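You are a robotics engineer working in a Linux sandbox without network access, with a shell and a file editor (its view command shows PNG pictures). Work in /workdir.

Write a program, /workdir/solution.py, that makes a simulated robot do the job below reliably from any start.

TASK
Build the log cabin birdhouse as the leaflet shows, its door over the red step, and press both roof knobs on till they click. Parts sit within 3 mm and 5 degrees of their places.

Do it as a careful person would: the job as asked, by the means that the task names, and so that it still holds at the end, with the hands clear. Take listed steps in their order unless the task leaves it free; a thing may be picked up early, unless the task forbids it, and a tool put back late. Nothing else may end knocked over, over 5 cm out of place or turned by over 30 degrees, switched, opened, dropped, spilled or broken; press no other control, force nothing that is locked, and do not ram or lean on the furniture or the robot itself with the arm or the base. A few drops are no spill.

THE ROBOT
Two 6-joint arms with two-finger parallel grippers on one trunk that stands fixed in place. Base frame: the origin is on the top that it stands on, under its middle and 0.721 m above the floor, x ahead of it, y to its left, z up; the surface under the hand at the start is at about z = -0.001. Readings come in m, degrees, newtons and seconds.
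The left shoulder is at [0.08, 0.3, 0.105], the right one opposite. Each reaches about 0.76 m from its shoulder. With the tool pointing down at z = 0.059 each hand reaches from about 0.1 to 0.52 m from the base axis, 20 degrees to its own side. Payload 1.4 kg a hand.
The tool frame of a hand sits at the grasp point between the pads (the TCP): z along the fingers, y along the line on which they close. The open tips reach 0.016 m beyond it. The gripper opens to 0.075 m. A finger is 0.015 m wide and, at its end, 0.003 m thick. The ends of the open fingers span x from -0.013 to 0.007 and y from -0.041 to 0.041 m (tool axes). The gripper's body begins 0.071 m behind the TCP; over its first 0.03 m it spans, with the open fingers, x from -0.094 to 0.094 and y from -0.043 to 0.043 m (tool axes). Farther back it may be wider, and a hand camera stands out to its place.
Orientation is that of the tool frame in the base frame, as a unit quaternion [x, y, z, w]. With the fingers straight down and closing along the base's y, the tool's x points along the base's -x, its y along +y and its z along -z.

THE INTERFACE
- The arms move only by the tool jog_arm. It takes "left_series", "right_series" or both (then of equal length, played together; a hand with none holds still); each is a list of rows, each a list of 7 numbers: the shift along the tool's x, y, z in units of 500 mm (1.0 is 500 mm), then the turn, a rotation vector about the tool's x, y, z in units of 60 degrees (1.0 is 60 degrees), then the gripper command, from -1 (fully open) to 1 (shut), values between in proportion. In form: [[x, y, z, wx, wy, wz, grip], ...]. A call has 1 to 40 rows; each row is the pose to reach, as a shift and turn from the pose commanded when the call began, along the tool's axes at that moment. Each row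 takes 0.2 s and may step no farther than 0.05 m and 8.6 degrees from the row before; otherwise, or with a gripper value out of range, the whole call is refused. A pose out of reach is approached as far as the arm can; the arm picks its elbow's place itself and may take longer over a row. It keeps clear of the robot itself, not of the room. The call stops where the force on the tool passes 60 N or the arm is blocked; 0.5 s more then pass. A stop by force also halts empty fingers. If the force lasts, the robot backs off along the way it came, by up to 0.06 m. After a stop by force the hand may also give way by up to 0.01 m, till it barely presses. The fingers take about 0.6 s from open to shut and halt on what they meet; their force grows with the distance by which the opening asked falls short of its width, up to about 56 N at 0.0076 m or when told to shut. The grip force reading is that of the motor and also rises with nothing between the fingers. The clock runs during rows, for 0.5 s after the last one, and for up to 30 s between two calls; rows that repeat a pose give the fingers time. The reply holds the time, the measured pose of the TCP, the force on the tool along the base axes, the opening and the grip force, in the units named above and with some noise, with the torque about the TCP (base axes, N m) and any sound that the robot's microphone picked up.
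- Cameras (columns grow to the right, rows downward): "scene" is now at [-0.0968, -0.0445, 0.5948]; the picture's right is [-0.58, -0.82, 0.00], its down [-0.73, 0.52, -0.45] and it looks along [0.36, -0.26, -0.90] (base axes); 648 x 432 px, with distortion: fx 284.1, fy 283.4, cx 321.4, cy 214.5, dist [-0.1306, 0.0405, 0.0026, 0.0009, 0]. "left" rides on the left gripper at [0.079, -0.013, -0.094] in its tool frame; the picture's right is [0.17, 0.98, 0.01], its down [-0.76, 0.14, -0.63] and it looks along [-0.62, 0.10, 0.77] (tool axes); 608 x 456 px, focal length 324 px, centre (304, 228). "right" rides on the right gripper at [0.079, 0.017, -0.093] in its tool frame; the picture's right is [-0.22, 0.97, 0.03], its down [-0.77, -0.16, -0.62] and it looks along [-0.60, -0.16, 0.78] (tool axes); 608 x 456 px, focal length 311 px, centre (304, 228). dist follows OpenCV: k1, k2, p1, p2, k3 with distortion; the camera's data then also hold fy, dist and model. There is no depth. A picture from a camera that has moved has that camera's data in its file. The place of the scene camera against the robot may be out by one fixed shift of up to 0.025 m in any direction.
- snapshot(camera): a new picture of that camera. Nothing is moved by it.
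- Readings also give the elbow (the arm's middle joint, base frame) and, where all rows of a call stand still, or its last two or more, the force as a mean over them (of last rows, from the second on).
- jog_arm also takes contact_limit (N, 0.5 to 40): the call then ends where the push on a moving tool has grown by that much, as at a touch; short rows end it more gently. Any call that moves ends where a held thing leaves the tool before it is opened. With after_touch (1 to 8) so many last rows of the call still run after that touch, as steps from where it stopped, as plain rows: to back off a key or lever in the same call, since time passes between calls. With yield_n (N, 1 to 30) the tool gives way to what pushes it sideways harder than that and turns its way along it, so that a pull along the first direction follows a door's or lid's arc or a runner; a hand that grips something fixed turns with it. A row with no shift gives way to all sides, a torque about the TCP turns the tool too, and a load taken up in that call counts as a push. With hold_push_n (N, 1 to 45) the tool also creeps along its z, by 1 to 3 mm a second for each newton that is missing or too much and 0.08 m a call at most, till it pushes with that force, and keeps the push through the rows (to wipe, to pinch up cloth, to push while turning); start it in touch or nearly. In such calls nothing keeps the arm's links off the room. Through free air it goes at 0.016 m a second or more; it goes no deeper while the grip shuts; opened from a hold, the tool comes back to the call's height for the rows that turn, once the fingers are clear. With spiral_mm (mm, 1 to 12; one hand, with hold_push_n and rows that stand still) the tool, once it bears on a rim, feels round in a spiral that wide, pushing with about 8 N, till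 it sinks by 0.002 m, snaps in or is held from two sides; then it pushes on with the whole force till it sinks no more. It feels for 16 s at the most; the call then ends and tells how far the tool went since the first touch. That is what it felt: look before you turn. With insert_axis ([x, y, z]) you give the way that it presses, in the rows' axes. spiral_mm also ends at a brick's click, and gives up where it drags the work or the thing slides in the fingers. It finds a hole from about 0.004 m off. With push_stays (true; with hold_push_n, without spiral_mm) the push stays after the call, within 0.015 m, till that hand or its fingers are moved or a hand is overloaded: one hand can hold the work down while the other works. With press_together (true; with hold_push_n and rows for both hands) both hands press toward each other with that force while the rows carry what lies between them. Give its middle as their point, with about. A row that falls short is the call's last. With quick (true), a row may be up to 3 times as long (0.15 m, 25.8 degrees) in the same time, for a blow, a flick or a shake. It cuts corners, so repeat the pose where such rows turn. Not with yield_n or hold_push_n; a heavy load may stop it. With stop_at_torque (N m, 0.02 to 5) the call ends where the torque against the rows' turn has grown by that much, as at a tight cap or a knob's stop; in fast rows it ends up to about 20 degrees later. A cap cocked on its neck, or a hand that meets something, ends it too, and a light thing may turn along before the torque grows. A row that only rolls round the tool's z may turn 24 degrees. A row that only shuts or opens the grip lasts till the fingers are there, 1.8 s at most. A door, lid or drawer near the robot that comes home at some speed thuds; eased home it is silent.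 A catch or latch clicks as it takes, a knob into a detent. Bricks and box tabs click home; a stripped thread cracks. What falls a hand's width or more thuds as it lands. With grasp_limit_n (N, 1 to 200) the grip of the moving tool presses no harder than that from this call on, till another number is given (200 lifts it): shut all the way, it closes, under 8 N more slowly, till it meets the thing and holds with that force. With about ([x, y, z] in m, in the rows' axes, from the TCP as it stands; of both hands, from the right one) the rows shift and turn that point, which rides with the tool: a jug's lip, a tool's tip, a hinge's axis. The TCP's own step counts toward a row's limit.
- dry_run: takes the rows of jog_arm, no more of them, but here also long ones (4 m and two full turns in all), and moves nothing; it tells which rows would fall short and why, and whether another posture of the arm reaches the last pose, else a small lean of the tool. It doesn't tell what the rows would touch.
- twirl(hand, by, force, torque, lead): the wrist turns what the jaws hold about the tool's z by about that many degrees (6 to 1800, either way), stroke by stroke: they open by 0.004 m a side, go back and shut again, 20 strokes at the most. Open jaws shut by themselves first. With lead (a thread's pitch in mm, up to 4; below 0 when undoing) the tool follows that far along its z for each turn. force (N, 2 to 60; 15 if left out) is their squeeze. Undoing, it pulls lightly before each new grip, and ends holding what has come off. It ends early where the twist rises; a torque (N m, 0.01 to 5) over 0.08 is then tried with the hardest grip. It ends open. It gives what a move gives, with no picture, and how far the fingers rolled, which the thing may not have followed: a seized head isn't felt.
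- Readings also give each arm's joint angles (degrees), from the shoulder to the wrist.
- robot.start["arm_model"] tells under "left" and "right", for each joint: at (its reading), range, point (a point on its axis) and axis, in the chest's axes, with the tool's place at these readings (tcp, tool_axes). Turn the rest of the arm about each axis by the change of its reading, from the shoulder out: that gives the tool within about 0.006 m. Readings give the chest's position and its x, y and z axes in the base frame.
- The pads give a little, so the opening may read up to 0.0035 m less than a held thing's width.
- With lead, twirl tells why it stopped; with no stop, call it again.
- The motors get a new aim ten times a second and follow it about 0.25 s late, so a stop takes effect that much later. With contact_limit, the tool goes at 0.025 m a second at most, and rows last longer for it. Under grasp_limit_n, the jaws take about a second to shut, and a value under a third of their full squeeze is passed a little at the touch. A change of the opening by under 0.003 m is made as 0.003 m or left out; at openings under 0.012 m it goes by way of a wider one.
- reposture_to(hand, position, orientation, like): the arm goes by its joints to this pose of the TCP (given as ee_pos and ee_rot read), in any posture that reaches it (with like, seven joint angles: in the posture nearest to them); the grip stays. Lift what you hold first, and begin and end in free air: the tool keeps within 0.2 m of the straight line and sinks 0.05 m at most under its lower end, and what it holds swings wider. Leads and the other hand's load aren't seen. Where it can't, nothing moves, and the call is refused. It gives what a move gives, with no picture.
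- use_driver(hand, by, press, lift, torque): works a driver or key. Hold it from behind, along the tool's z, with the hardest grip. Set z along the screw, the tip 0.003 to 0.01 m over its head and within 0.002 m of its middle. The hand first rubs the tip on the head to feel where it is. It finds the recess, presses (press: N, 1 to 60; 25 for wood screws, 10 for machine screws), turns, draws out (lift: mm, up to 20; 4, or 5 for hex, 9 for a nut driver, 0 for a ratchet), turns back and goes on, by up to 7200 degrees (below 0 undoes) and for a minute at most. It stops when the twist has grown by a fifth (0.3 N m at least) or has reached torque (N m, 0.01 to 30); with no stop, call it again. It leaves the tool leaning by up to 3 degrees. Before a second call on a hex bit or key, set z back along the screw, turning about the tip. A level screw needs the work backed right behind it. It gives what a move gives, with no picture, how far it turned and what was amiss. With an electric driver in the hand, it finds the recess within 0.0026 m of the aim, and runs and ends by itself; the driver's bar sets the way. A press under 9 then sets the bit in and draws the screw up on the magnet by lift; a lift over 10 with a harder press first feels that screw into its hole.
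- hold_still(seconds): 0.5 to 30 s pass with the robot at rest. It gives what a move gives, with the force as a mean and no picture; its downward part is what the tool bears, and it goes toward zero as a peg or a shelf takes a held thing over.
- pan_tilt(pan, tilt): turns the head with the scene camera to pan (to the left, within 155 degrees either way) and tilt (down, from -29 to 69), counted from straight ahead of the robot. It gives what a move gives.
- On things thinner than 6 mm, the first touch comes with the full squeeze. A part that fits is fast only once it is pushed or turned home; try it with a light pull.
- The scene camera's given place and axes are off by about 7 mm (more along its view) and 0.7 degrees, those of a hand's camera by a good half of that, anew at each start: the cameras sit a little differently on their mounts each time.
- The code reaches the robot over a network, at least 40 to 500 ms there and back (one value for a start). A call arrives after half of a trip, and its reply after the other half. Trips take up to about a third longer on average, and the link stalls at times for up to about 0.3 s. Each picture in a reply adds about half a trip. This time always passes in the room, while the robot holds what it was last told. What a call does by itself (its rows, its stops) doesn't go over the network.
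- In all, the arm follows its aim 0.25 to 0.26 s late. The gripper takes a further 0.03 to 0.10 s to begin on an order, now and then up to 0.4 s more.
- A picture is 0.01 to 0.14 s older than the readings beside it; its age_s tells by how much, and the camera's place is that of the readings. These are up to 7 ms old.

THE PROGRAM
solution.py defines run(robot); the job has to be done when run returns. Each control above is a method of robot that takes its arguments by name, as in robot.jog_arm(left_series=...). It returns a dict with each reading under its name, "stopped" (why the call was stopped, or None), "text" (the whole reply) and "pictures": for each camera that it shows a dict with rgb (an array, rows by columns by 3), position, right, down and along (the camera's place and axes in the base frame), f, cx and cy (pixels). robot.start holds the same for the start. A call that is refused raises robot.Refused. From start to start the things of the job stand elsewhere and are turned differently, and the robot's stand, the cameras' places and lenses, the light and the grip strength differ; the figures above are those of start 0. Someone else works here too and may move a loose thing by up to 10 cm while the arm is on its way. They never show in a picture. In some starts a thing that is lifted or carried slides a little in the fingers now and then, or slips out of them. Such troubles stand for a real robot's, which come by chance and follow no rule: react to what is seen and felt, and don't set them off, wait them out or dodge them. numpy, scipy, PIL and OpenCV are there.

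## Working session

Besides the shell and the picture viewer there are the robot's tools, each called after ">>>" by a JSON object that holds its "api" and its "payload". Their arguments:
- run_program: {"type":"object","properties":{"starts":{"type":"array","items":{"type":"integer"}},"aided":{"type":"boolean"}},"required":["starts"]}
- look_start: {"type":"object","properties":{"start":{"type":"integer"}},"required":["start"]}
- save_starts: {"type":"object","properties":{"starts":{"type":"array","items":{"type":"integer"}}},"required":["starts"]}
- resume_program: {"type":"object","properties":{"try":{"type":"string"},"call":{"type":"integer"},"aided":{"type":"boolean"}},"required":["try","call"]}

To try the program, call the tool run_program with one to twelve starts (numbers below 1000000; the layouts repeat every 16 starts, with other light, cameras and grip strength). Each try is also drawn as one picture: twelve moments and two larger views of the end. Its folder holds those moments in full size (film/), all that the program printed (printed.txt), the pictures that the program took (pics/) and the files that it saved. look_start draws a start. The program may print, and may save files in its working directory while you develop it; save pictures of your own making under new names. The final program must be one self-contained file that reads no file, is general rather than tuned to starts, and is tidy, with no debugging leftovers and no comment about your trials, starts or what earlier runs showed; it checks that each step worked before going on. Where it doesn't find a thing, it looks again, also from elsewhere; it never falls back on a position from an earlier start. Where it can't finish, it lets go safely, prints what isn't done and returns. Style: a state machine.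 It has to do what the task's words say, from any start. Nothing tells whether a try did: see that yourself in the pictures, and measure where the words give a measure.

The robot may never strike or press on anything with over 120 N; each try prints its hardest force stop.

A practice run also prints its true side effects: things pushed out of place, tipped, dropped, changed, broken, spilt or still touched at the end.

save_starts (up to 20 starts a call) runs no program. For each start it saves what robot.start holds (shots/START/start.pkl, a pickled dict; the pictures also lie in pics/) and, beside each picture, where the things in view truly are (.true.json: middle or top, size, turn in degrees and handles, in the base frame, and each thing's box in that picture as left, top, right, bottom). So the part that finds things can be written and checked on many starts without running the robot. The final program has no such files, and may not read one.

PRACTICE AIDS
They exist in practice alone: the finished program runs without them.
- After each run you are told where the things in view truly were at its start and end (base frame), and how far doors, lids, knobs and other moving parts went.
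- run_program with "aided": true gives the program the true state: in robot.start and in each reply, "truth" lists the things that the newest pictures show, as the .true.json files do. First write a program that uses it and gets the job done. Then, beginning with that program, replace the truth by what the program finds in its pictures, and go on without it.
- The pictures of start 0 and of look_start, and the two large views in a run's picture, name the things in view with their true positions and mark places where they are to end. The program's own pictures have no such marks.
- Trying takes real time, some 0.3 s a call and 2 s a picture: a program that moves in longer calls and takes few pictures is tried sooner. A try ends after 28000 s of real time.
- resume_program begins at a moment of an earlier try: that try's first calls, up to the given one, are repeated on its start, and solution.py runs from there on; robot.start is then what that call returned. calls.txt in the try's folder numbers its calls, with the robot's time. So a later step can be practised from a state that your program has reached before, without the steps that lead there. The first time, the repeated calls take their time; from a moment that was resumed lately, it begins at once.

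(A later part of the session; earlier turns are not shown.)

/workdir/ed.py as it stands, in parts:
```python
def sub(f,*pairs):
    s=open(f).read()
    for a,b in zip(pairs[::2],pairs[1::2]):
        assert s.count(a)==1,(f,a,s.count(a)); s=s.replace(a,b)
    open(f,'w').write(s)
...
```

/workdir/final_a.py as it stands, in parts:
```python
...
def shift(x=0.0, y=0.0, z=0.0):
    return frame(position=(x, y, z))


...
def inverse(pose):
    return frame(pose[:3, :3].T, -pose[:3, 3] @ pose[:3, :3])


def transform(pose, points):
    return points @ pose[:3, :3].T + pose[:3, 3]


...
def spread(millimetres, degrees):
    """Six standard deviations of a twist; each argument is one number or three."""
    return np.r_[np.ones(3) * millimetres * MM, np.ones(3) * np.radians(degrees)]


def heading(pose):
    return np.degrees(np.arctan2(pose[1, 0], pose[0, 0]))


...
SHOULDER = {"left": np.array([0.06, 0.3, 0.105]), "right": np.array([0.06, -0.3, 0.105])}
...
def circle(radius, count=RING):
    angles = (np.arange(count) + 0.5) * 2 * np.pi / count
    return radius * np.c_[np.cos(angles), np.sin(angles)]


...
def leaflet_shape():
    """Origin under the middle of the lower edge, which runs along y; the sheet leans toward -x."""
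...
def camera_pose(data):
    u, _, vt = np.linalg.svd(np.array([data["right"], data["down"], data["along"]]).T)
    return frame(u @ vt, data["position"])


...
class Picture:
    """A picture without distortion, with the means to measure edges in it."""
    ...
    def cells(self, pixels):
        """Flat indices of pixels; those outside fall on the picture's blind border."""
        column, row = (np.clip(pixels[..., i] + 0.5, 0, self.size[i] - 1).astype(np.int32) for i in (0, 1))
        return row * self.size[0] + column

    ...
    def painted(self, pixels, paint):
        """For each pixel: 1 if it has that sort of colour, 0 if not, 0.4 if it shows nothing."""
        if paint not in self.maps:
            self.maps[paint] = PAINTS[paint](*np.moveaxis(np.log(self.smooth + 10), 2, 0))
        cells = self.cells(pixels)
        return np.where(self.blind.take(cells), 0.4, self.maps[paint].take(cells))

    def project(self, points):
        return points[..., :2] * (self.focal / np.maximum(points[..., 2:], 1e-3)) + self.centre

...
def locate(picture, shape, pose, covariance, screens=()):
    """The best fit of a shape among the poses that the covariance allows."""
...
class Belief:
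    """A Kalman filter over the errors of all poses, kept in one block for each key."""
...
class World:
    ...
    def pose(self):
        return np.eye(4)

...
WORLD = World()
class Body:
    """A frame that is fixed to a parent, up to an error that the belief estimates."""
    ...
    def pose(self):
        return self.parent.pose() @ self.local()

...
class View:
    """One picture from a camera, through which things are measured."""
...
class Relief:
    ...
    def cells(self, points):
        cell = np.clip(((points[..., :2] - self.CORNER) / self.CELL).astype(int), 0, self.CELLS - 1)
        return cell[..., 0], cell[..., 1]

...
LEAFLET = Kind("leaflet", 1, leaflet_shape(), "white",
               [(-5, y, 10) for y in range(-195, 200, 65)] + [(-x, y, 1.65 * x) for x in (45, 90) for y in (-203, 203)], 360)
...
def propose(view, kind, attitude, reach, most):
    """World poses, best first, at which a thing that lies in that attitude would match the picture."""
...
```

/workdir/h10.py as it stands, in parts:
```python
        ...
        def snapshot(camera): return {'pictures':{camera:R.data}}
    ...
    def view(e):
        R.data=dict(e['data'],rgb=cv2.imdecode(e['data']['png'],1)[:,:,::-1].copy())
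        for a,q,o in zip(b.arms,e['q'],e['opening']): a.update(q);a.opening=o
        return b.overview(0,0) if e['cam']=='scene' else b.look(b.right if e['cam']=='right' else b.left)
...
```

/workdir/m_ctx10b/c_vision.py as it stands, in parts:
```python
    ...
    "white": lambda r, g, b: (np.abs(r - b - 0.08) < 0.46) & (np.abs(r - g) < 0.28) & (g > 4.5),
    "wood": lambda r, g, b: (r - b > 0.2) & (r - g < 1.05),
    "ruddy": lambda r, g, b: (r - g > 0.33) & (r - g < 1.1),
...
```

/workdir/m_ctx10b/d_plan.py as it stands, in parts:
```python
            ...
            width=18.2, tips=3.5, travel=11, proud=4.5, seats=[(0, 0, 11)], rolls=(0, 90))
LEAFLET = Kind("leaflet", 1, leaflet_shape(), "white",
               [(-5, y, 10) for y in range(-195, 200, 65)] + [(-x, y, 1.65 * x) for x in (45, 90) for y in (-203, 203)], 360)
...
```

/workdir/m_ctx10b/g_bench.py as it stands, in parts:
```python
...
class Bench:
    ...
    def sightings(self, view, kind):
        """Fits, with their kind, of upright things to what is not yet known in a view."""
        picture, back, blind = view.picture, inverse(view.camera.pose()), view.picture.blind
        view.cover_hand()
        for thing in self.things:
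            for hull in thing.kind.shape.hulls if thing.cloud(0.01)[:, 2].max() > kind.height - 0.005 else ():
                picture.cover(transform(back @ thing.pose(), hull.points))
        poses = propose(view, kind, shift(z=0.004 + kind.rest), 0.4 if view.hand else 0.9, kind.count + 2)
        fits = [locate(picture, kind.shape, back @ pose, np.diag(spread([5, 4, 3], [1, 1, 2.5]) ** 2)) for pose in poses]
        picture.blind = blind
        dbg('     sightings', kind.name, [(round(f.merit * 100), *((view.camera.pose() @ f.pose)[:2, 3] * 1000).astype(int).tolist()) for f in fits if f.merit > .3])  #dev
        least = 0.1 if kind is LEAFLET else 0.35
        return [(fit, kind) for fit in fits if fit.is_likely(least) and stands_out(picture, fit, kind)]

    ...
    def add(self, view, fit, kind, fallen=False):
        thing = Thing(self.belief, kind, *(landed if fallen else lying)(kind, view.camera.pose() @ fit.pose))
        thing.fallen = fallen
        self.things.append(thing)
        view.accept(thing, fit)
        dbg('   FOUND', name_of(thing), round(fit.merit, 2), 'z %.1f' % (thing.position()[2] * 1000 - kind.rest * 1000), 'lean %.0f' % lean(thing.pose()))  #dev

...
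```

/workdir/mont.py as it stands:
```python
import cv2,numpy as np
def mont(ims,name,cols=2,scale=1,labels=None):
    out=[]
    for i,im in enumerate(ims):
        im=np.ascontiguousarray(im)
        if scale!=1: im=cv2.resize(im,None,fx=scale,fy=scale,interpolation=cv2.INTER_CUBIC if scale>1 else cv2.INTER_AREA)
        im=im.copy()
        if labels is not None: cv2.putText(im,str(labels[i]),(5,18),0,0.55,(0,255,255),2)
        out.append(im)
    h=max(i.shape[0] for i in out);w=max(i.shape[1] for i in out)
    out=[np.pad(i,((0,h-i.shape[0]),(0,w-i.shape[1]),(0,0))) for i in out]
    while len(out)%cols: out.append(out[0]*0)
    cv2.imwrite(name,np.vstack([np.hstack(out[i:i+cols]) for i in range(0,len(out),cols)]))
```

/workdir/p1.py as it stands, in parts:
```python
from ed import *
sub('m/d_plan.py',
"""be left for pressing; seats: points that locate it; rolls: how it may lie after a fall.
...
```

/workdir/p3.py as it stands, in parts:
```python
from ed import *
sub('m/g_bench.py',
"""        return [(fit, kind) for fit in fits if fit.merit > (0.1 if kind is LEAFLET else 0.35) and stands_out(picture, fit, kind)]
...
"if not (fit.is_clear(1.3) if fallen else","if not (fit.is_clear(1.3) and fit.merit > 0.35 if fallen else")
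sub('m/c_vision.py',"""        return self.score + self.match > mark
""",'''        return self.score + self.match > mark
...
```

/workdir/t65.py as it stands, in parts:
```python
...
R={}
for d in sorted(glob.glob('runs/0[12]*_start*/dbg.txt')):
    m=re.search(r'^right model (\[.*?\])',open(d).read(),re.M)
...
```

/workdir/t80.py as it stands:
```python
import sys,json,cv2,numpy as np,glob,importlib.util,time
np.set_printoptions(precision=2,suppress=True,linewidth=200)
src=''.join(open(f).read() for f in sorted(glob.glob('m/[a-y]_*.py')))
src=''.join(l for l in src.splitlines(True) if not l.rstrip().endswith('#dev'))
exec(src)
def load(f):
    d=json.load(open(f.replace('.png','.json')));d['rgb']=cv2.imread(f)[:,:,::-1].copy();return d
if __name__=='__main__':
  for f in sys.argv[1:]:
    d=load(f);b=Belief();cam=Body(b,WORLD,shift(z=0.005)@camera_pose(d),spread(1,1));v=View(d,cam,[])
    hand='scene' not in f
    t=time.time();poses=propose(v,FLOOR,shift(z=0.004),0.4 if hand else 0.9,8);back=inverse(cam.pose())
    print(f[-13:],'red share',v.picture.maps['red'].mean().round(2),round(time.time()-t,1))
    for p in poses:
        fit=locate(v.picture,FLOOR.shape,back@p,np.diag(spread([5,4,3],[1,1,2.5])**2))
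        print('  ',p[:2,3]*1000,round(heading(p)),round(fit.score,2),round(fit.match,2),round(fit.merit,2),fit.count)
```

```bash
cd /workdir; cat > solution.py <<'E'
import numpy as np
def show(r):
    tr=r['truth']; tr=tr['things'] if isinstance(tr,dict) else tr
    for t in tr:
        if 'gable' in t['name'] and 'tray' not in t['name'] or (t['centre'][2]>0.058 and 'log' in t['name']): print('  ',t['name'],t['centre'],t['yaw'],t['tilt'],t['foot_top_z'],t['size'])
def run(robot):
    s=robot.start
    print(s['t'],s['right_ee_pos'],s['right_ee_rot'],s['right_force'],s['right_grip_width'],s['right_joint angles'])
    show(robot.snapshot(camera='right'))
    robot.snapshot(camera='scene')
E
```

```text
(no output)
```

>>> {"api": "resume_program", "payload": {"try": "029_start146", "call": 551, "aided": true}}

```text
start 146: the program ran to its end; ended at 723 s after 2 calls; force stops 0; side effects: wren gable is still touched; picture: runs/030_start146/film.png
truly, at the start (base frame, m): birdhouse floor middle [0.359, -0.253, 0.01], turned 97.0 degrees; long log middle [0.328, -0.7, 0.013], turned -173.0 degrees; long log middle [0.312, -0.652, 0.013], turned -2.0 degrees; short log middle [0.396, -0.081, 0.013], turned -14.0 degrees; short log middle [0.397, -0.04, 0.013], turned -9.0 degrees; long log middle [0.315, -0.605, 0.013], turned 5.0 degrees; long log middle [0.33, -0.554, 0.013], turned -1.0 degrees; short log middle [0.41, 0.005, 0.013], turned -14.0 degrees; short log middle [0.393, 0.054, 0.013], turned -8.0 degrees; long log middle [0.312, -0.508, 0.013], turned 176.0 degrees; long log middle [0.323, -0.452, 0.013], turned -10.0 degrees; short log middle [0.414, 0.105, 0.013], turned 5.0 degrees; short log middle [0.425, 0.143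, 0.013], turned 1.0 degrees; door gable middle [0.267, -0.013, 0.051], turned -93.0 degrees; plain gable middle [0.204, -0.003, 0.051], turned -86.0 degrees; birdhouse roof middle [0.053, -0.622, 0.039], turned 172.0 degrees
truly, at the end (base frame, m): birdhouse floor middle [0.359, -0.253, 0.01], turned 97.0 degrees; long log middle [0.3, -0.261, 0.062], turned 96.0 degrees; long log middle [0.299, -0.261, 0.043], turned 97.0 degrees; short log middle [0.337, -0.198, 0.033], turned 6.0 degrees; short log middle [0.351, -0.313, 0.033], turned 6.0 degrees; long log middle [0.389, -0.252, 0.062], turned 96.0 degrees; long log middle [0.389, -0.251, 0.043], turned 97.0 degrees; short log middle [0.351, -0.314, 0.053], turned 6.0 degrees; short log middle [0.337, -0.199, 0.053], turned 6.0 degrees; long log middle [0.299, -0.26, 0.023], turned -83.0 degrees; long log middle [0.388, -0.25, 0.023], turned 97.0 degrees; short log middle [0.35, -0.315, 0.072], turned 6.0 degrees; short log middle [0.338, -0.199, 0.072], turned 6.0 degrees; door gable middle [0.389, -0.252, 0.12], turned -84.0 degrees; plain gable middle [0.3, -0.264, 0.125], turned -84.0 degrees; birdhouse roof middle [0.053, -0.622, 0.039], turned 172.0 degrees
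722.7 [0.3012, -0.286, 0.1309] [0.733, -0.68, 0.001, -0.017] [1.8, 0.3, 3.8] 0.0195 [13.0, -7.5, 0.0, 110.0, 75.7, 89.0, -81.3]
   long log [0.3, -0.261, 0.062] 96.0 0 [0.053, 0.072] [0.17, 0.02, 0.02]
   long log [0.389, -0.252, 0.062] 96.0 0 [0.053, 0.072] [0.17, 0.02, 0.02]
   short log [0.35, -0.315, 0.072] 6.0 0 [0.063, 0.082] [0.144, 0.02, 0.02]
   short log [0.338, -0.199, 0.072] 6.0 0 [0.062, 0.082] [0.144, 0.02, 0.02]
   door gable [0.389, -0.252, 0.12] -84.0 0 [0.072, 0.168] [0.17, 0.02, 0.096]
   plain gable [0.3, -0.264, 0.125] -84.0 0 [0.077, 0.174] [0.17, 0.02, 0.096]
```

>>> {"api": "resume_program", "payload": {"try": "029_start146", "call": 554, "aided": true}}

```text
start 146: the program ran to its end; ended at 726 s after 2 calls; force stops 0; side effects: wren gable is still touched; picture: runs/031_start146/film.png
truly, at the start (base frame, m): birdhouse floor middle [0.359, -0.253, 0.01], turned 97.0 degrees; long log middle [0.328, -0.7, 0.013], turned -173.0 degrees; long log middle [0.312, -0.652, 0.013], turned -2.0 degrees; short log middle [0.396, -0.081, 0.013], turned -14.0 degrees; short log middle [0.397, -0.04, 0.013], turned -9.0 degrees; long log middle [0.315, -0.605, 0.013], turned 5.0 degrees; long log middle [0.33, -0.554, 0.013], turned -1.0 degrees; short log middle [0.41, 0.005, 0.013], turned -14.0 degrees; short log middle [0.393, 0.054, 0.013], turned -8.0 degrees; long log middle [0.312, -0.508, 0.013], turned 176.0 degrees; long log middle [0.323, -0.452, 0.013], turned -10.0 degrees; short log middle [0.414, 0.105, 0.013], turned 5.0 degrees; short log middle [0.425, 0.143, 0.013], turned 1.0 degrees; door gable middle [0.267, -0.013, 0.051], turned -93.0 degrees; plain gable middle [0.204, -0.003, 0.051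], turned -86.0 degrees; birdhouse roof middle [0.053, -0.622, 0.039], turned 172.0 degrees
truly, at the end (base frame, m): birdhouse floor middle [0.359, -0.253, 0.01], turned 97.0 degrees; long log middle [0.3, -0.261, 0.062], turned 96.0 degrees; long log middle [0.299, -0.261, 0.043], turned 97.0 degrees; short log middle [0.337, -0.198, 0.033], turned 6.0 degrees; short log middle [0.351, -0.313, 0.033], turned 6.0 degrees; long log middle [0.389, -0.252, 0.062], turned 96.0 degrees; long log middle [0.389, -0.251, 0.043], turned 97.0 degrees; short log middle [0.351, -0.314, 0.053], turned 6.0 degrees; short log middle [0.337, -0.199, 0.053], turned 6.0 degrees; long log middle [0.299, -0.26, 0.023], turned -83.0 degrees; long log middle [0.388, -0.25, 0.023], turned 97.0 degrees; short log middle [0.35, -0.315, 0.072], turned 6.0 degrees; short log middle [0.338, -0.199, 0.072], turned 6.0 degrees; door gable middle [0.389, -0.252, 0.12], turned -84.0 degrees; plain gable middle [0.297, -0.262, 0.126], turned -84.0 degrees; birdhouse roof middle [0.053, -0.622, 0.039], turned 172.0 degrees
725.3 [0.2986, -0.2832, 0.1312] [0.734, -0.679, 0.001, -0.017] [-0.8, -1.0, -1.2] 0.0195 [13.8, -7.9, 0.0, 110.3, 75.9, 89.0, -80.7]
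   long log [0.3, -0.261, 0.062] 96.0 0 [0.053, 0.072] [0.17, 0.02, 0.02]
   long log [0.389, -0.252, 0.062] 96.0 0 [0.053, 0.072] [0.17, 0.02, 0.02]
   short log [0.35, -0.315, 0.072] 6.0 0 [0.063, 0.082] [0.144, 0.02, 0.02]
   short log [0.338, -0.199, 0.072] 6.0 0 [0.063, 0.082] [0.144, 0.02, 0.02]
   door gable [0.389, -0.252, 0.12] -84.0 0 [0.072, 0.168] [0.17, 0.02, 0.096]
   plain gable [0.297, -0.262, 0.126] -84.0 0 [0.077, 0.174] [0.17, 0.02, 0.096]
```

>>> {"api": "resume_program", "payload": {"try": "029_start146", "call": 555, "aided": true}}

```text
start 146: the program ran to its end; ended at 727 s after 2 calls; force stops 0; side effects: wren gable is still touched; picture: runs/032_start146/film.png
truly, at the start (base frame, m): birdhouse floor middle [0.359, -0.253, 0.01], turned 97.0 degrees; long log middle [0.328, -0.7, 0.013], turned -173.0 degrees; long log middle [0.312, -0.652, 0.013], turned -2.0 degrees; short log middle [0.396, -0.081, 0.013], turned -14.0 degrees; short log middle [0.397, -0.04, 0.013], turned -9.0 degrees; long log middle [0.315, -0.605, 0.013], turned 5.0 degrees; long log middle [0.33, -0.554, 0.013], turned -1.0 degrees; short log middle [0.41, 0.005, 0.013], turned -14.0 degrees; short log middle [0.393, 0.054, 0.013], turned -8.0 degrees; long log middle [0.312, -0.508, 0.013], turned 176.0 degrees; long log middle [0.323, -0.452, 0.013], turned -10.0 degrees; short log middle [0.414, 0.105, 0.013], turned 5.0 degrees; short log middle [0.425, 0.143, 0.013], turned 1.0 degrees; door gable middle [0.267, -0.013, 0.051], turned -93.0 degrees; plain gable middle [0.204, -0.003, 0.051], turned -86.0 degrees; birdhouse roof middle [0.053, -0.622, 0.039], turned 172.0 degrees
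truly, at the end (base frame, m): birdhouse floor middle [0.359, -0.253, 0.01], turned 97.0 degrees; long log middle [0.3, -0.261, 0.062], turned 96.0 degrees; long log middle [0.299, -0.261, 0.043], turned 97.0 degrees; short log middle [0.337, -0.198, 0.033], turned 6.0 degrees; short log middle [0.351, -0.313, 0.033], turned 6.0 degrees; long log middle [0.389, -0.252, 0.062], turned 96.0 degrees; long log middle [0.389, -0.251, 0.043], turned 97.0 degrees; short log middle [0.351, -0.314, 0.053], turned 6.0 degrees; short log middle [0.337, -0.199, 0.053], turned 6.0 degrees; long log middle [0.299, -0.26, 0.023], turned -83.0 degrees; long log middle [0.388, -0.25, 0.023], turned 97.0 degrees; short log middle [0.35, -0.315, 0.072], turned 6.0 degrees; short log middle [0.338, -0.199, 0.072], turned 6.0 degrees; door gable middle [0.389, -0.252, 0.12], turned -84.0 degrees; plain gable middle [0.301, -0.262, 0.124], turned -84.0 degrees; birdhouse roof middle [0.053, -0.622, 0.039], turned 172.0 degrees
726.7 [0.2985, -0.283, 0.1312] [0.735, -0.678, 0.001, -0.017] [-1.3, -0.1, -0.6] 0.0304 [13.8, -7.9, 0.0, 110.3, 75.9, 88.9, -80.8]
   long log [0.3, -0.261, 0.062] 96.0 0 [0.053, 0.072] [0.17, 0.02, 0.02]
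   long log [0.389, -0.252, 0.062] 96.0 0 [0.053, 0.072] [0.17, 0.02, 0.02]
   short log [0.35, -0.315, 0.072] 6.0 0 [0.063, 0.082] [0.144, 0.02, 0.02]
   short log [0.338, -0.199, 0.072] 6.0 0 [0.063, 0.082] [0.144, 0.02, 0.02]
   door gable [0.389, -0.252, 0.12] -84.0 0 [0.072, 0.168] [0.17, 0.02, 0.096]
   plain gable [0.301, -0.262, 0.124] -84.0 6 [0.075, 0.173] [0.17, 0.02, 0.096]
```

```bash
cd /workdir; cp final_a.py solution.py; cat > t82.py <<'E'
from t80 import *
import pickle,os
R={}
fs={}
for d in sorted(glob.glob('runs/0[12]*_start*')):
    s=sorted(f for f in glob.glob(d+'/pics/0[0-2]*_scene.png') if '000_' not in f)
    if s and abs(json.load(open(s[0].replace('png','json')))['along'][2]+0.933)<0.01: fs[int(d.split('start')[1])]=s[0]
for k,f in list(sorted(fs.items()))[int(sys.argv[1])::2]:
    d=load(f);b=Belief();cam=Body(b,WORLD,shift(z=0.005)@camera_pose(d),spread(1,1));v=View(d,cam,[])
    poses=propose(v,LEAFLET,shift(z=0.004),0.9,8);back=inverse(cam.pose());R[k]=[]
    for p in poses:
        fit=locate(v.picture,LEAFLET.shape,back@p,np.diag(spread([5,4,3],[1,1,2.5])**2))
        R[k].append((cam.pose()@fit.pose,fit.score,fit.match,fit.merit,fit.count))
pickle.dump(R,open('v/leaf%s.pkl'%sys.argv[1],'wb'))
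E
export OMP_NUM_THREADS=1 OPENBLAS_NUM_THREADS=1; (python t82.py 0 & python t82.py 1; wait); cat > t83.py <<'E'
from t80 import *
import pickle
R={**pickle.load(open('v/leaf0.pkl','rb')),**pickle.load(open('v/leaf1.pkl','rb'))}
print(len(R))
for m in range(16):
    out=[]
    for k in sorted(R):
        if k%16==m:
            ok=[(i,r) for i,r in enumerate(R[k]) if transform(inverse(r[0]),SHOULDER['right'])[0]>0.05]
            bad=max([r[1] for r in R[k] if transform(inverse(r[0]),SHOULDER['right'])[0]<=0.05],default=0)
            if not ok: out.append('%d:none'%k);continue
            i,r=max(ok[:3],key=lambda r:r[1][1]);out.append('%d:#%d %d,%d,%d s%d'%(k,i,*r[0][:2,3]*100,heading(r[0]),r[1]*100)+(' R%d'%(bad*100) if bad else ''))
    print(' | '.join(out))
E
python t83.py
```

```text
103
64:#1 -12,-26,-3 s83 R68 | 80:#0 -12,-26,-2 s72 | 96:#1 -12,-25,-2 s76 R65 | 112:#0 -12,-27,-2 s82 R62 | 128:#2 -13,-29,-3 s76 R66 | 144:#0 -13,-25,-3 s82 R65
33:#1 -17,-27,-25 s71 | 49:#0 -15,-25,-24 s85 | 65:#0 -15,-25,-24 s78 | 81:#0 -15,-25,-25 s81 | 97:#0 -15,-24,-24 s85 R58 | 113:#0 -15,-25,-24 s83 | 129:#0 -16,-25,-24 s85 | 145:#0 -15,-25,-24 s86
50:#0 -5,-32,-18 s77 R67 | 66:#0 -6,-31,-20 s84 R59 | 82:#0 -7,-30,-18 s77 R65 | 98:#1 -4,-32,-19 s81 R58 | 114:#0 -5,-32,-20 s80 R65 | 130:#0 -6,-31,-18 s76 R60 | 146:#0 -5,-31,-19 s84 R61
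3:#2 -3,-30,-4 s84 R69 | 35:#1 -4,-31,-5 s80 R69 | 67:#0 -4,-32,-4 s82 R67 | 83:#2 -4,-31,-5 s79 R71 | 99:#0 -4,-31,-5 s79 R68 | 115:#2 -4,-32,-5 s78 R67 | 131:#1 -3,-32,-6 s84 R70
4:#0 -9,-27,-30 s85 | 52:#0 -9,-27,-29 s72 | 68:#0 -9,-27,-30 s80 | 84:#0 -9,-26,-29 s85 | 100:#1 -9,-26,-29 s85 | 132:#1 -9,-26,-29 s82
37:#1 -3,-27,12 s77 | 69:#1 -3,-27,12 s82 R58 | 85:#0 -2,-28,12 s83 R70 | 101:#0 -5,-28,12 s83 | 133:#1 -4,-28,12 s82 R61
54:#1 -9,-31,4 s70 R54 | 70:#1 -8,-30,2 s83 | 86:#0 -8,-29,3 s75 R61 | 102:#0 -10,-30,5 s77 R69 | 134:#0 -9,-28,3 s84 R67
7:#0 -7,-32,-5 s85 R68 | 55:#0 -11,-33,-6 s69 | 71:#2 -6,-32,-5 s83 R68 | 87:#1 -6,-33,-4 s85 R60 | 103:#0 -5,-32,-4 s84 R68 | 119:#2 -6,-32,-5 s85 R66 | 135:#1 -6,-33,-4 s77 R65
40:#1 -11,-36,7 s74 R56 | 56:#0 -11,-34,7 s83 R58 | 72:#1 -11,-36,7 s72 R56 | 88:#0 -12,-33,7 s83 R57 | 104:#0 -11,-33,7 s84 R59 | 120:#0 -10,-35,7 s83 | 136:#2 -11,-36,7 s81 R59
9:#0 -10,-35,-8 s83 | 57:#0 -9,-36,-9 s83 | 73:#1 -9,-36,-9 s78 | 89:#0 -8,-34,-9 s84 | 105:#2 -8,-35,-8 s83 | 137:#0 -10,-34,-7 s74 R61
10:#2 -10,-22,-6 s77 | 58:#1 -10,-22,-5 s76 R56 | 74:#1 -10,-20,-6 s74 | 90:#0 -9,-20,-6 s76 | 106:#0 -9,-21,-7 s84 | 122:#1 -9,-21,-6 s72 | 138:#0 -9,-21,-7 s74
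11:#2 -7,-21,-1 s75 | 59:#0 -5,-20,-1 s77 | 75:#1 -8,-21,-1 s85 | 91:#0 -7,-20,-1 s76 | 107:#1 -7,-20,0 s85 R66 | 123:#1 -5,-21,-1 s75 R65 | 139:none
44:#0 -7,-23,2 s77 R59 | 76:#0 -7,-23,2 s85 R63 | 92:#0 -6,-23,2 s84 R62 | 108:#2 -6,-24,2 s78 R51 | 124:#0 -5,-23,2 s80 R58 | 140:#0 -6,-24,3 s75 R63
45:#0 -6,-30,-16 s84 | 61:#0 -6,-29,-15 s79 R61 | 77:#0 -7,-30,-15 s84 R69 | 93:#1 -6,-29,-15 s69 | 109:#0 -6,-29,-16 s82 R66 | 125:#1 -5,-29,-15 s85 R60 | 141:#4 -6,-29,-15 s80 R65
62:#0 -4,-32,14 s83 | 78:#0 -3,-31,17 s84 | 94:#0 -1,-30,14 s84 | 110:#1 -2,-31,15 s73 | 126:#1 -3,-31,16 s83 | 142:#0 -2,-30,16 s85
63:#4 -8,-31,-14 s83 R72 | 79:#0 -9,-29,-13 s85 R63 | 95:#0 -8,-29,-13 s85 R57 | 111:#0 -8,-29,-13 s85 R60 | 127:#1 -10,-32,-13 s76 R65 | 143:#0 -9,-29,-13 s83 R72
```

```bash
cd /workdir; cat > t84.py <<'E'
from t80 import *
import pickle
R={**pickle.load(open('v/leaf0.pkl','rb')),**pickle.load(open('v/leaf1.pkl','rb'))}
fs={}
for d in sorted(glob.glob('runs/0[12]*_start*')):
    s=sorted(f for f in glob.glob(d+'/pics/0[0-2]*_scene.png') if '000_' not in f)
    if s and abs(json.load(open(s[0].replace('png','json')))['along'][2]+0.933)<0.01: fs[int(d.split('start')[1])]=s[0]
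O=[]
for k,f in fs.items():
    rr=R[k] or R[75]
    p=max(rr,key=lambda r:r[1])[0]
    d=load(f);pic=Picture(d);px=pic.project(transform(inverse(shift(z=0.005)@camera_pose(d))@p,LEAFLET.painted))
    c=np.log(pic.smooth+10).reshape(-1,3)[pic.cells(px)];r,g,b=np.median(c[:7],0)
    O.append((k,r-b,r-g,g,pic.painted(px,'white').mean()))
O=np.array(O);print(np.percentile(O[:,1:],[0,3,50,97,100],axis=0));print(O[np.argsort(-O[:,1])[:6]])
E
python t84.py
```

```text
[[-0.12 -0.09  4.43  0.  ]
 [ 0.04  0.    4.79  0.38]
 [ 0.24  0.11  5.18  1.  ]
 [ 0.56  0.25  5.49  1.  ]
 [ 0.82  0.44  5.57  1.  ]]
[[139.     0.82   0.44   4.64   0.  ]
 [ 59.     0.79   0.36   4.92   0.36]
 [123.     0.61   0.36   4.43   0.36]
 [141.     0.57   0.23   5.05   0.27]
 [143.     0.52   0.21   4.99   1.  ]
 [ 50.     0.52   0.22   5.05   0.73]]
```

```bash
cd /workdir; python - <<'E'
from ed import *
sub('m/c_vision.py','''    "wood": lambda''','''    "paper": lambda r, g, b: (np.abs(r - b - 0.3) < 0.7) & (np.abs(r - g - 0.12) < 0.4) & (g > 4.2),
    "wood": lambda''')
sub('m/d_plan.py','leaflet_shape(), "white"','leaflet_shape(), "paper"')
sub('m/g_bench.py','''        poses = propose(view, kind, shift(z=0.004 + kind.rest), 0.4 if view.hand else 0.9, kind.count + 2)
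''','''        most, least = (12, 0.1) if kind is LEAFLET else (kind.count + 2, 0.35)
        poses = propose(view, kind, shift(z=0.004 + kind.rest), 0.4 if view.hand else 0.9, most)
''','''        least = 0.1 if kind is LEAFLET else 0.35
''','')
E
grep -n "def find_leaflet" -A8 m/g_bench.py; sed -i 's/0.9,8);back/0.9,12);back/' t82.py; sed -i 's/ok\[:3\]/ok/' t83.py
export OMP_NUM_THREADS=1 OPENBLAS_NUM_THREADS=1; time (python t82.py 0 & python t82.py 1; wait); cat > t85.py <<'E'
from t80 import *
import pickle
R={**pickle.load(open('v/leaf0.pkl','rb')),**pickle.load(open('v/leaf1.pkl','rb'))}
B={}
for k in R:
    ok=[(i,r) for i,r in enumerate(R[k]) if transform(inverse(r[0]),SHOULDER['right'])[0]>0.03]
    if not ok: print(k,'none');continue
    i,r=max(ok,key=lambda r:r[1][1]);B[k]=np.r_[r[0][:2,3]*100,heading(r[0]),r[1]*100,i,transform(inverse(r[0]),SHOULDER['right'])[0]*100]
print(np.percentile(list(B.values()),[0,5,50,95,100],axis=0))
for k in B:
    m=np.median([B[j] for j in B if j%16==k%16],0)
    if abs(B[k]-m)[:3].max()>3 or B[k][3]<70: print(k,B[k],m)
E
python t85.py
```

```text
224:    def find_leaflet(self, view):
225-        """Maps the leaflet's stand, so that the arms keep clear of it."""
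226-        fit = max((fit for fit, _ in self.sightings(view, LEAFLET)), key=lambda fit: fit.score, default=None)
227-        if fit and fit.score > 0.65:
228-            self.add(view, fit, LEAFLET)
229-
230-    def add(self, view, fit, kind, fallen=False):
231-        thing = Thing(self.belief, kind, *(landed if fallen else lying)(kind, view.camera.pose() @ fit.pose))
232-        thing.fallen = fallen
[[-16.76 -36.88 -30.4   72.09   0.     7.46]
 [-15.56 -35.72 -28.69  74.92   0.     9.42]
 [ -8.47 -29.7   -5.39  82.78   1.    14.12]
 [ -3.53 -20.9   14.58  85.81   8.9   21.62]
 [ -1.28 -11.93  17.13  86.52  11.    22.19]]
10 [ -9.01 -11.95  -6.12  79.4   11.    17.16] [ -9.08 -20.64  -6.4   79.4    4.    17.03]
138 [ -8.52 -11.93  -7.24  82.76   5.    17.08] [ -9.08 -20.64  -6.4   79.4    4.    17.03]
58 [ -9.06 -12.1   -5.72  82.59   4.    17.03] [ -9.08 -20.64  -6.4   79.4    4.    17.03]
real	3m1.753s
user	5m48.751s
sys	0m1.590s
```

```bash
cd /workdir; python - <<'E'
import json,glob
for k in (10,26,42,11,13):
    for f in glob.glob(f'shots/{k}/**/*scene*.true.json',recursive=True):
        t=json.load(open(f)); t=t['things'] if isinstance(t,dict) else t
        for x in t:
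            if 'leaflet' in x['name']: print(k,x['centre'],x['size'],x['yaw'])
E
cat > t86.py <<'E'
from t80 import *
import pickle
from mont import mont
R={**pickle.load(open('v/leaf0.pkl','rb')),**pickle.load(open('v/leaf1.pkl','rb'))}
ims=[]
for k,f in ((138,'runs/029_start138'),(139,'runs/029_start139')):
    f=sorted(g for g in glob.glob(f+'/pics/0[0-2]*_scene.png') if '000_' not in g)[0]
    d=load(f);pic=Picture(d);im=pic.rgb[:,:,::-1].copy()
    for r,c in zip(sorted(R[k],key=lambda r:-r[1]),((0,255,0),(255,0,0),(0,0,255))):
        print(k,r[0][:3,3],r[1:])
        for p in pic.project(transform(inverse(shift(z=0.005)@camera_pose(d))@r[0],LEAFLET.shape.points)): cv2.circle(im,tuple(p.round().astype(int)),2,c,-1)
    ims.append(im)
mont(ims,'v/a.png',2,0.75)
E
python t86.py
```

```text
138 [-0.09 -0.12  0.01] (np.float64(0.8275861575308762), np.float64(0.5940219938850011), np.float64(5.148415480754971e-06), 120)
138 [-0.1  -0.21  0.  ] (np.float64(0.741159689365691), np.float64(0.3366639247764969), np.float64(0.22444970519545485), 159)
138 [-0.11 -0.53  0.  ] (np.float64(0.7036096104316442), np.float64(0.4652152102268476), np.float64(0.09496429719634478), 132)
139 [-0.09 -0.22  0.01] (np.float64(0.7979508853024191), np.float64(0.42181076787331906), np.float64(0.33111888507227283), 174)
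139 [-0.09 -0.21  0.01] (np.float64(0.7198096175986584), np.float64(0.4351583602700596), np.float64(0.3766225301709594), 171)
139 [-0.09 -0.32  0.  ] (np.float64(0.7068743649956869), np.float64(0.2741910533218149), np.float64(0.14267632145795703), 181)
```

View /workdir/v/a.png

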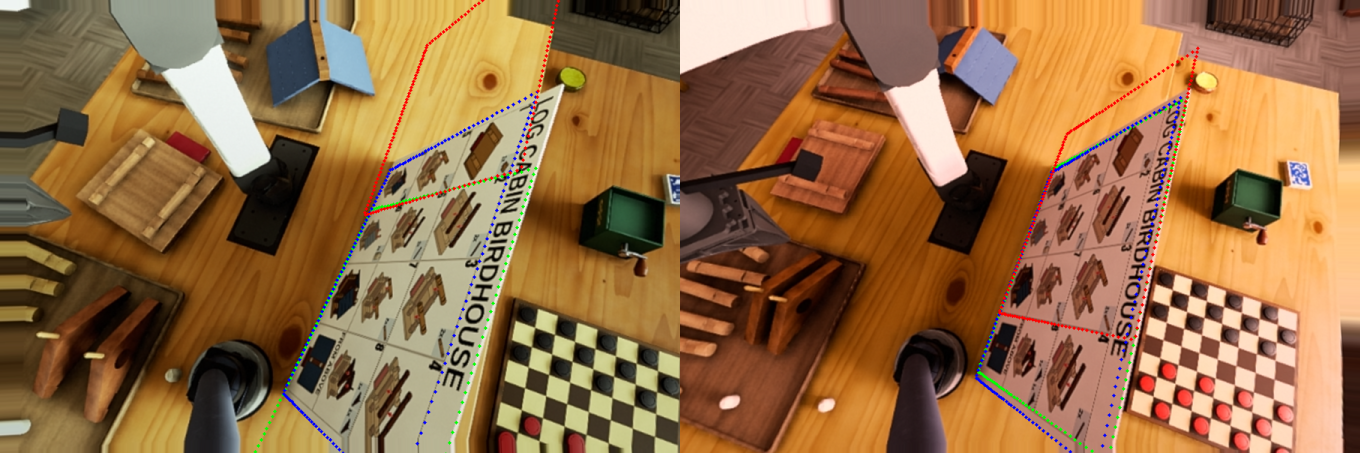

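```bash
cd /workdir; sed -i 's/key=lambda r:r\[1\]\[1\]);B/key=lambda r:r[1][1]+r[1][3]\/2);B/; s/if transform(inverse/if r[3]>0.1 and r[1]>0.65 and transform(inverse/' t85.py; python t85.py; python - <<'E'
from ed import *
sub('m/g_bench.py','''        """Maps the leaflet's stand, so that the arms keep clear of it."""
        fit = max((fit for fit, _ in self.sightings(view, LEAFLET)), key=lambda fit: fit.score, default=None)
        if fit and fit.score > 0.65:
            self.add(view, fit, LEAFLET)
''','''        """Maps the leaflet's stand, which faces the working arm, so that the arms keep clear of it."""
        shoulder = transform(inverse(view.camera.pose()), SHOULDER["right"])
        fits = [fit for fit, _ in self.sightings(view, LEAFLET)
                if fit.score > 0.65 and fit.merit > 0.1 and transform(inverse(fit.pose), shoulder)[0] > 0.03]
        if fits:
            self.add(view, max(fits, key=lambda fit: fit.score + fit.merit / 2), LEAFLET)
''')
E
python build.py
```

```text
[[-19.58 -36.56 -30.55  66.37   0.     7.41]
 [-15.58 -35.68 -28.69  72.09   0.     9.21]
 [ -8.44 -29.71  -5.39  82.68   0.    13.94]
 [ -3.52 -21.52  14.19  85.81   8.7   21.62]
 [ -1.28 -20.89  17.13  86.52  11.    22.19]]
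52 [-19.58 -35.47 -30.55  66.37   2.    19.53] [ -9.54 -27.19 -30.    82.65   0.5   15.08]
122 [ -8.09 -22.14  -6.1   68.93   4.    14.86] [-10.1  -22.14  -6.28  76.16   1.    16.84]
138 [-10.24 -22.    -7.02  69.3   10.    17.3 ] [-10.1  -22.14  -6.28  76.16   1.    16.84]
115 [ -6.46 -33.26  -0.97  74.09   5.    12.42] [ -4.49 -31.82  -4.89  80.68   1.    10.42]
2648 lines 132 kB
```

>>> {"api": "run_program", "payload": {"starts": [135,136,139,141,143,146], "aided": true}}

```text
start 135: the program ran to its end; ended at 924 s after 712 calls; force stops 0; side effects: none; picture: runs/033_start135/film.png
truly, at the start (base frame, m): birdhouse floor middle [0.268, -0.261, 0.007], turned 174.0 degrees; long log middle [0.314, -0.706, 0.01], turned -179.0 degrees; long log middle [0.313, -0.657, 0.01], turned 2.0 degrees; short log middle [0.408, -0.088, 0.01], turned -3.0 degrees; short log middle [0.41, -0.039, 0.01], turned -2.0 degrees; long log middle [0.311, -0.608, 0.01], turned 3.0 degrees; long log middle [0.295, -0.55, 0.01], turned 14.0 degrees; short log middle [0.423, 0.016, 0.01], turned 18.0 degrees; short log middle [0.403, 0.062, 0.01], turned -176.0 degrees; long log middle [0.3, -0.496, 0.01], turned 2.0 degrees; long log middle [0.307, -0.462, 0.01], turned 3.0 degrees; short log middle [0.412, 0.104, 0.01], turned -2.0 degrees; short log middle [0.423, 0.153, 0.01], turned 1.0 degrees; door gable middle [0.27, 0.004, 0.048], turned -85.0 degrees; plain gable middle [0.209, -0.008, 0.048], turned -92.0 degrees; birdhouse roof middle [0.064, -0.56, 0.036], turned 159.0 degrees
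truly, at the end (base frame, m): birdhouse floor middle [0.268, -0.261, 0.007], turned 174.0 degrees; long log middle [0.263, -0.322, 0.039], turned -6.0 degrees; short log middle [0.324, -0.283, 0.03], turned 84.0 degrees; short log middle [0.209, -0.271, 0.03], turned 84.0 degrees; long log middle [0.272, -0.232, 0.039], turned -6.0 degrees; short log middle [0.324, -0.282, 0.049], turned 84.0 degrees; short log middle [0.209, -0.27, 0.049], turned -96.0 degrees; long log middle [0.262, -0.322, 0.02], turned -6.0 degrees; long log middle [0.271, -0.232, 0.02], turned -6.0 degrees; short log middle [0.324, -0.283, 0.069], turned 84.0 degrees; short log middle [0.208, -0.27, 0.069], turned 84.0 degrees; birdhouse roof middle [0.265, -0.278, 0.115], turned -6.0 degrees; roof knob middle [0.271, -0.232, 0.164], turned -114.0 degrees; roof knob middle [0.261, -0.322, 0.164], turned 153.0 degrees; roof tray middle [0.219, -0.587, 0.0], turned 92.0 degrees; birdhouse leaflet middle [-0.165, -0.312, 0.126], turned 85.0 degrees
The birdhouse is built and both knobs have clicked.
final 16 worst roof [1.2, 1.2, 0.0] 
placed 17 pictures 117 real 1395 cpu 142 sim 922.1

start 136: the program ran to its end; ended at 1294 s after 952 calls; force stops 0; side effects: none; picture: runs/033_start136/film.png
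truly, at the start (base frame, m): birdhouse floor middle [0.259, -0.23, 0.007], turned 97.0 degrees; long log middle [0.423, -0.656, 0.009], turned -156.0 degrees; long log middle [0.404, -0.616, 0.009], turned 24.0 degrees; short log middle [0.332, -0.032, 0.009], turned 0.0 degrees; short log middle [0.3, 0.004, 0.009], turned 180.0 degrees; long log middle [0.39, -0.57, 0.009], turned 14.0 degrees; long log middle [0.38, -0.527, 0.009], turned 12.0 degrees; short log middle [0.323, 0.059, 0.009], turned 1.0 degrees; short log middle [0.313, 0.098, 0.009], turned 7.0 degrees; long log middle [0.369, -0.469, 0.009], turned -166.0 degrees; long log middle [0.347, -0.426, 0.009], turned 6.0 degrees; short log middle [0.291, 0.147, 0.009], turned 5.0 degrees; short log middle [0.284, 0.185, 0.009], turned 4.0 degrees; door gable middle [0.123, -0.003, 0.048], turned -82.0 degrees; plain gable middle [0.2, -0.004, 0.048], turned -79.0 degrees; birdhouse roof middle [0.118, -0.613, 0.036], turned 151.0 degrees
truly, at the end (base frame, m): birdhouse floor middle [0.259, -0.23, 0.007], turned 97.0 degrees; long log middle [0.199, -0.236, 0.059], turned 96.0 degrees; short log middle [0.25, -0.29, 0.029], turned 7.0 degrees; short log middle [0.251, -0.289, 0.069], turned -173.0 degrees; long log middle [0.199, -0.238, 0.039], turned 96.0 degrees; short log middle [0.237, -0.174, 0.029], turned 7.0 degrees; short log middle [0.237, -0.174, 0.049], turned 7.0 degrees; long log middle [0.199, -0.237, 0.02], turned -83.0 degrees; short log middle [0.25, -0.289, 0.049], turned -173.0 degrees; short log middle [0.237, -0.174, 0.069], turned -173.0 degrees; plain gable middle [0.2, -0.236, 0.117], turned -83.0 degrees; birdhouse roof middle [0.243, -0.231, 0.115], turned -83.0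 degrees; roof knob middle [0.289, -0.225, 0.164], turned -12.0 degrees; roof knob middle [0.2, -0.236, 0.164], turned -175.0 degrees; roof tray middle [0.301, -0.565, 0.0], turned 106.0 degrees
search: a knob can't be found
The birdhouse is built and both knobs have clicked.
final 13 worst plain gable [1.2, -1.7, -0.5] 
placed 17 pictures 199 real 1824 cpu 241 sim 1292.5

start 139: the program ran to its end; ended at 1098 s after 756 calls; force stops 0; side effects: none; picture: runs/033_start139/film.png
truly, at the start (base frame, m): birdhouse floor middle [0.376, -0.276, 0.011], turned 93.0 degrees; long log middle [0.414, -0.703, 0.014], turned 1.0 degrees; long log middle [0.4, -0.653, 0.014], turned -2.0 degrees; short log middle [0.436, -0.074, 0.014], turned -9.0 degrees; short log middle [0.407, -0.018, 0.014], turned 8.0 degrees; long log middle [0.397, -0.607, 0.014], turned 2.0 degrees; long log middle [0.409, -0.557, 0.014], turned 1.0 degrees; short log middle [0.434, 0.024, 0.014], turned 3.0 degrees; short log middle [0.419, 0.07, 0.014], turned 6.0 degrees; long log middle [0.413, -0.517, 0.014], turned -4.0 degrees; long log middle [0.394, -0.457, 0.014], turned 10.0 degrees; short log middle [0.426, 0.111, 0.014], turned 9.0 degrees; short log middle [0.437, 0.166, 0.014], turned -5.0 degrees; door gable middle [0.243, -0.015, 0.052], turned -98.0 degrees; plain gable middle [0.286, -0.016, 0.052], turned 81.0 degrees; birdhouse roof middle [0.187, -0.612, 0.041], turned 176.0 degrees
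truly, at the end (base frame, m): birdhouse floor middle [0.376, -0.276, 0.011], turned 93.0 degrees; long log middle [0.315, -0.279, 0.064], turned 93.0 degrees; short log middle [0.363, -0.335, 0.034], turned 2.0 degrees; short log middle [0.363, -0.335, 0.054], turned 2.0 degrees; long log middle [0.316, -0.279, 0.044], turned 93.0 degrees; short log middle [0.358, -0.219, 0.034], turned 2.0 degrees; short log middle [0.358, -0.219, 0.054], turned 3.0 degrees; long log middle [0.315, -0.28, 0.024], turned 92.0 degrees; short log middle [0.363, -0.335, 0.074], turned 3.0 degrees; short log middle [0.357, -0.219, 0.074], turned 3.0 degrees; plain gable middle [0.315, -0.28, 0.122], turned 92.0 degrees; birdhouse roof middle [0.36, -0.277, 0.119], turned -87.0 degrees; roof knob middle [0.315, -0.28, 0.169], turned 149.0 degrees; roof knob middle [0.405, -0.274, 0.169], turned 29.0 degrees; roof tray middle [0.318, -0.585, 0.005], turned 92.0 degrees
carry: the short log can't be set down as it is held
carry: the short log can't be set down as it is held
The birdhouse is built and both knobs have clicked.
final 17 worst long log 3 [-0.6, -1.0, 0.5] 
placed 17 pictures 127 real 1544 cpu 161 sim 1096.3

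start 141: the program ran to its end; ended at 902 s after 747 calls; force stops 0; side effects: none; picture: runs/033_start141/film.png
truly, at the start (base frame, m): birdhouse floor middle [0.398, -0.323, 0.009], turned -12.0 degrees; long log middle [0.271, -0.775, 0.012], turned -13.0 degrees; long log middle [0.275, -0.738, 0.012], turned -13.0 degrees; short log middle [0.483, -0.179, 0.012], turned -2.0 degrees; short log middle [0.482, -0.125, 0.012], turned -8.0 degrees; long log middle [0.303, -0.689, 0.012], turned 158.0 degrees; long log middle [0.314, -0.643, 0.012], turned 160.0 degrees; short log middle [0.47, -0.083, 0.012], turned -9.0 degrees; short log middle [0.5, -0.036, 0.012], turned -4.0 degrees; long log middle [0.324, -0.602, 0.012], turned -25.0 degrees; long log middle [0.332, -0.551, 0.012], turned -33.0 degrees; short log middle [0.502, 0.028, 0.012], turned 159.0 degrees; short log middle [0.522, 0.075, 0.012], turned -11.0 degrees; door gable middle [0.361, -0.069, 0.05], turned -105.0 degrees; plain gable middle [0.286, -0.072, 0.05], turned -98.0 degrees; birdhouse roof middle [0.054, -0.628, 0.039], turned -25.0 degrees
truly, at the end (base frame, m): birdhouse floor middle [0.398, -0.323, 0.009], turned -12.0 degrees; short log middle [0.344, -0.296, 0.032], turned 78.0 degrees; short log middle [0.458, -0.32, 0.032], turned 78.0 degrees; long log middle [0.41, -0.264, 0.042], turned 168.0 degrees; long log middle [0.391, -0.351, 0.042], turned 168.0 degrees; short log middle [0.343, -0.295, 0.052], turned 78.0 degrees; short log middle [0.457, -0.319, 0.052], turned 78.0 degrees; long log middle [0.41, -0.263, 0.022], turned -12.0 degrees; long log middle [0.392, -0.352, 0.022], turned -12.0 degrees; short log middle [0.342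, -0.295, 0.072], turned 78.0 degrees; short log middle [0.456, -0.319, 0.072], turned 78.0 degrees; door gable middle [0.39, -0.352, 0.12], turned 168.0 degrees; birdhouse roof middle [0.399, -0.308, 0.117], turned -12.0 degrees; roof knob middle [0.409, -0.263, 0.167], turned -162.0 degrees; roof knob middle [0.39, -0.352, 0.167], turned 44.0 degrees; roof tray middle [0.217, -0.632, 0.003], turned 74.0 degrees
The birdhouse is built and both knobs have clicked.
final 17 worst short log 5 [-2.6, -0.3, 0.5] 
placed 17 pictures 120 real 1347 cpu 141 sim 900.1

start 143: the program ran to its end; ended at 1010 s after 661 calls; force stops 0; side effects: none; picture: runs/033_start143/film.png
truly, at the start (base frame, m): birdhouse floor middle [0.272, -0.334, 0.004], turned 74.0 degrees; long log middle [0.214, -0.766, 0.007], turned -14.0 degrees; long log middle [0.229, -0.723, 0.007], turned 163.0 degrees; short log middle [0.361, -0.154, 0.007], turned -11.0 degrees; short log middle [0.363, -0.116, 0.007], turned -14.0 degrees; long log middle [0.233, -0.665, 0.007], turned -6.0 degrees; long log middle [0.257, -0.616, 0.007], turned 178.0 degrees; short log middle [0.368, -0.077, 0.007], turned -11.0 degrees; short log middle [0.391, -0.017, 0.007], turned -13.0 degrees; long log middle [0.254, -0.573, 0.007], turned -2.0 degrees; long log middle [0.263, -0.511, 0.007], turned -13.0 degrees; short log middle [0.397, 0.026, 0.007], turned -14.0 degrees; short log middle [0.409, 0.074, 0.007], turned 169.0 degrees; door gable middle [0.254, -0.05, 0.045], turned -99.0 degrees; plain gable middle [0.178, -0.048, 0.045], turned -101.0 degrees; birdhouse roof middle [0.001, -0.536, 0.034], turned 150.0 degrees
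truly, at the end (base frame, m): birdhouse floor middle [0.271, -0.334, 0.004], turned 74.0 degrees; short log middle [0.239, -0.385, 0.027], turned -16.0 degrees; short log middle [0.241, -0.385, 0.047], turned -16.0 degrees; long log middle [0.213, -0.317, 0.037], turned 74.0 degrees; short log middle [0.241, -0.384, 0.067], turned -16.0 degrees; short log middle [0.272, -0.274, 0.027], turned -17.0 degrees; long log middle [0.213, -0.317, 0.017], turned 74.0 degrees; long log middle [0.214, -0.316, 0.057], turned 73.0 degrees; short log middle [0.273, -0.273, 0.047], turned -16.0 degrees; short log middle [0.273, -0.273, 0.067], turned -16.0 degrees; plain gable middle [0.214, -0.316, 0.115], turned -106.0 degrees; birdhouse roof middle [0.256, -0.328, 0.112], turned -106.0 degrees; roof knob middle [0.3, -0.341, 0.162], turned 97.0 degrees; roof knob middle [0.214, -0.316, 0.162], turned -75.0 degrees; roof tray middle [0.162, -0.62, -0.002], turned 77.0 degrees
approach: the arm fell short
The birdhouse is built and both knobs have clicked.
final 17 worst long log 6 [1.6, -1.2, 0.5] 
placed 17 pictures 113 real 1479 cpu 135 sim 1008.2

start 146: the program ran to its end; ended at 897 s after 684 calls; force stops 0; side effects: none; picture: runs/033_start146/film.png
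truly, at the start (base frame, m): birdhouse floor middle [0.359, -0.253, 0.01], turned 97.0 degrees; long log middle [0.328, -0.7, 0.013], turned -173.0 degrees; long log middle [0.312, -0.652, 0.013], turned -2.0 degrees; short log middle [0.396, -0.081, 0.013], turned -14.0 degrees; short log middle [0.397, -0.04, 0.013], turned -9.0 degrees; long log middle [0.315, -0.605, 0.013], turned 5.0 degrees; long log middle [0.33, -0.554, 0.013], turned -1.0 degrees; short log middle [0.41, 0.005, 0.013], turned -14.0 degrees; short log middle [0.393, 0.054, 0.013], turned -8.0 degrees; long log middle [0.312, -0.508, 0.013], turned 176.0 degrees; long log middle [0.323, -0.452, 0.013], turned -10.0 degrees; short log middle [0.414, 0.105, 0.013], turned 5.0 degrees; short log middle [0.425, 0.143, 0.013], turned 1.0 degrees; door gable middle [0.267, -0.013, 0.051], turned -93.0 degrees; plain gable middle [0.204, -0.003, 0.051], turned -86.0 degrees; birdhouse roof middle [0.053, -0.622, 0.039], turned 172.0 degrees
truly, at the end (base frame, m): birdhouse floor middle [0.359, -0.253, 0.01], turned 97.0 degrees; long log middle [0.299, -0.26, 0.062], turned -83.0 degrees; long log middle [0.3, -0.261, 0.043], turned 96.0 degrees; short log middle [0.337, -0.198, 0.033], turned 7.0 degrees; short log middle [0.351, -0.313, 0.033], turned 7.0 degrees; short log middle [0.351, -0.313, 0.053], turned 6.0 degrees; short log middle [0.337, -0.198, 0.053], turned 6.0 degrees; long log middle [0.299, -0.26, 0.023], turned -83.0 degrees; long log middle [0.389, -0.249, 0.023], turned 97.0 degrees; short log middle [0.35, -0.313, 0.072], turned 6.0 degrees; short log middle [0.337, -0.198, 0.072], turned 6.0 degrees; plain gable middle [0.299, -0.26, 0.12], turned -84.0 degrees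; birdhouse roof middle [0.343, -0.255, 0.118], turned -84.0 degrees; roof knob middle [0.299, -0.26, 0.167], turned -114.0 degrees; roof knob middle [0.389, -0.251, 0.167], turned 155.0 degrees; roof tray middle [0.238, -0.576, 0.003], turned 89.0 degrees
The birdhouse is built and both knobs have clicked.
final 17 worst door gable [-1.7, -1.0, -0.5] 
placed 17 pictures 119 real 1280 cpu 124 sim 895.3
```

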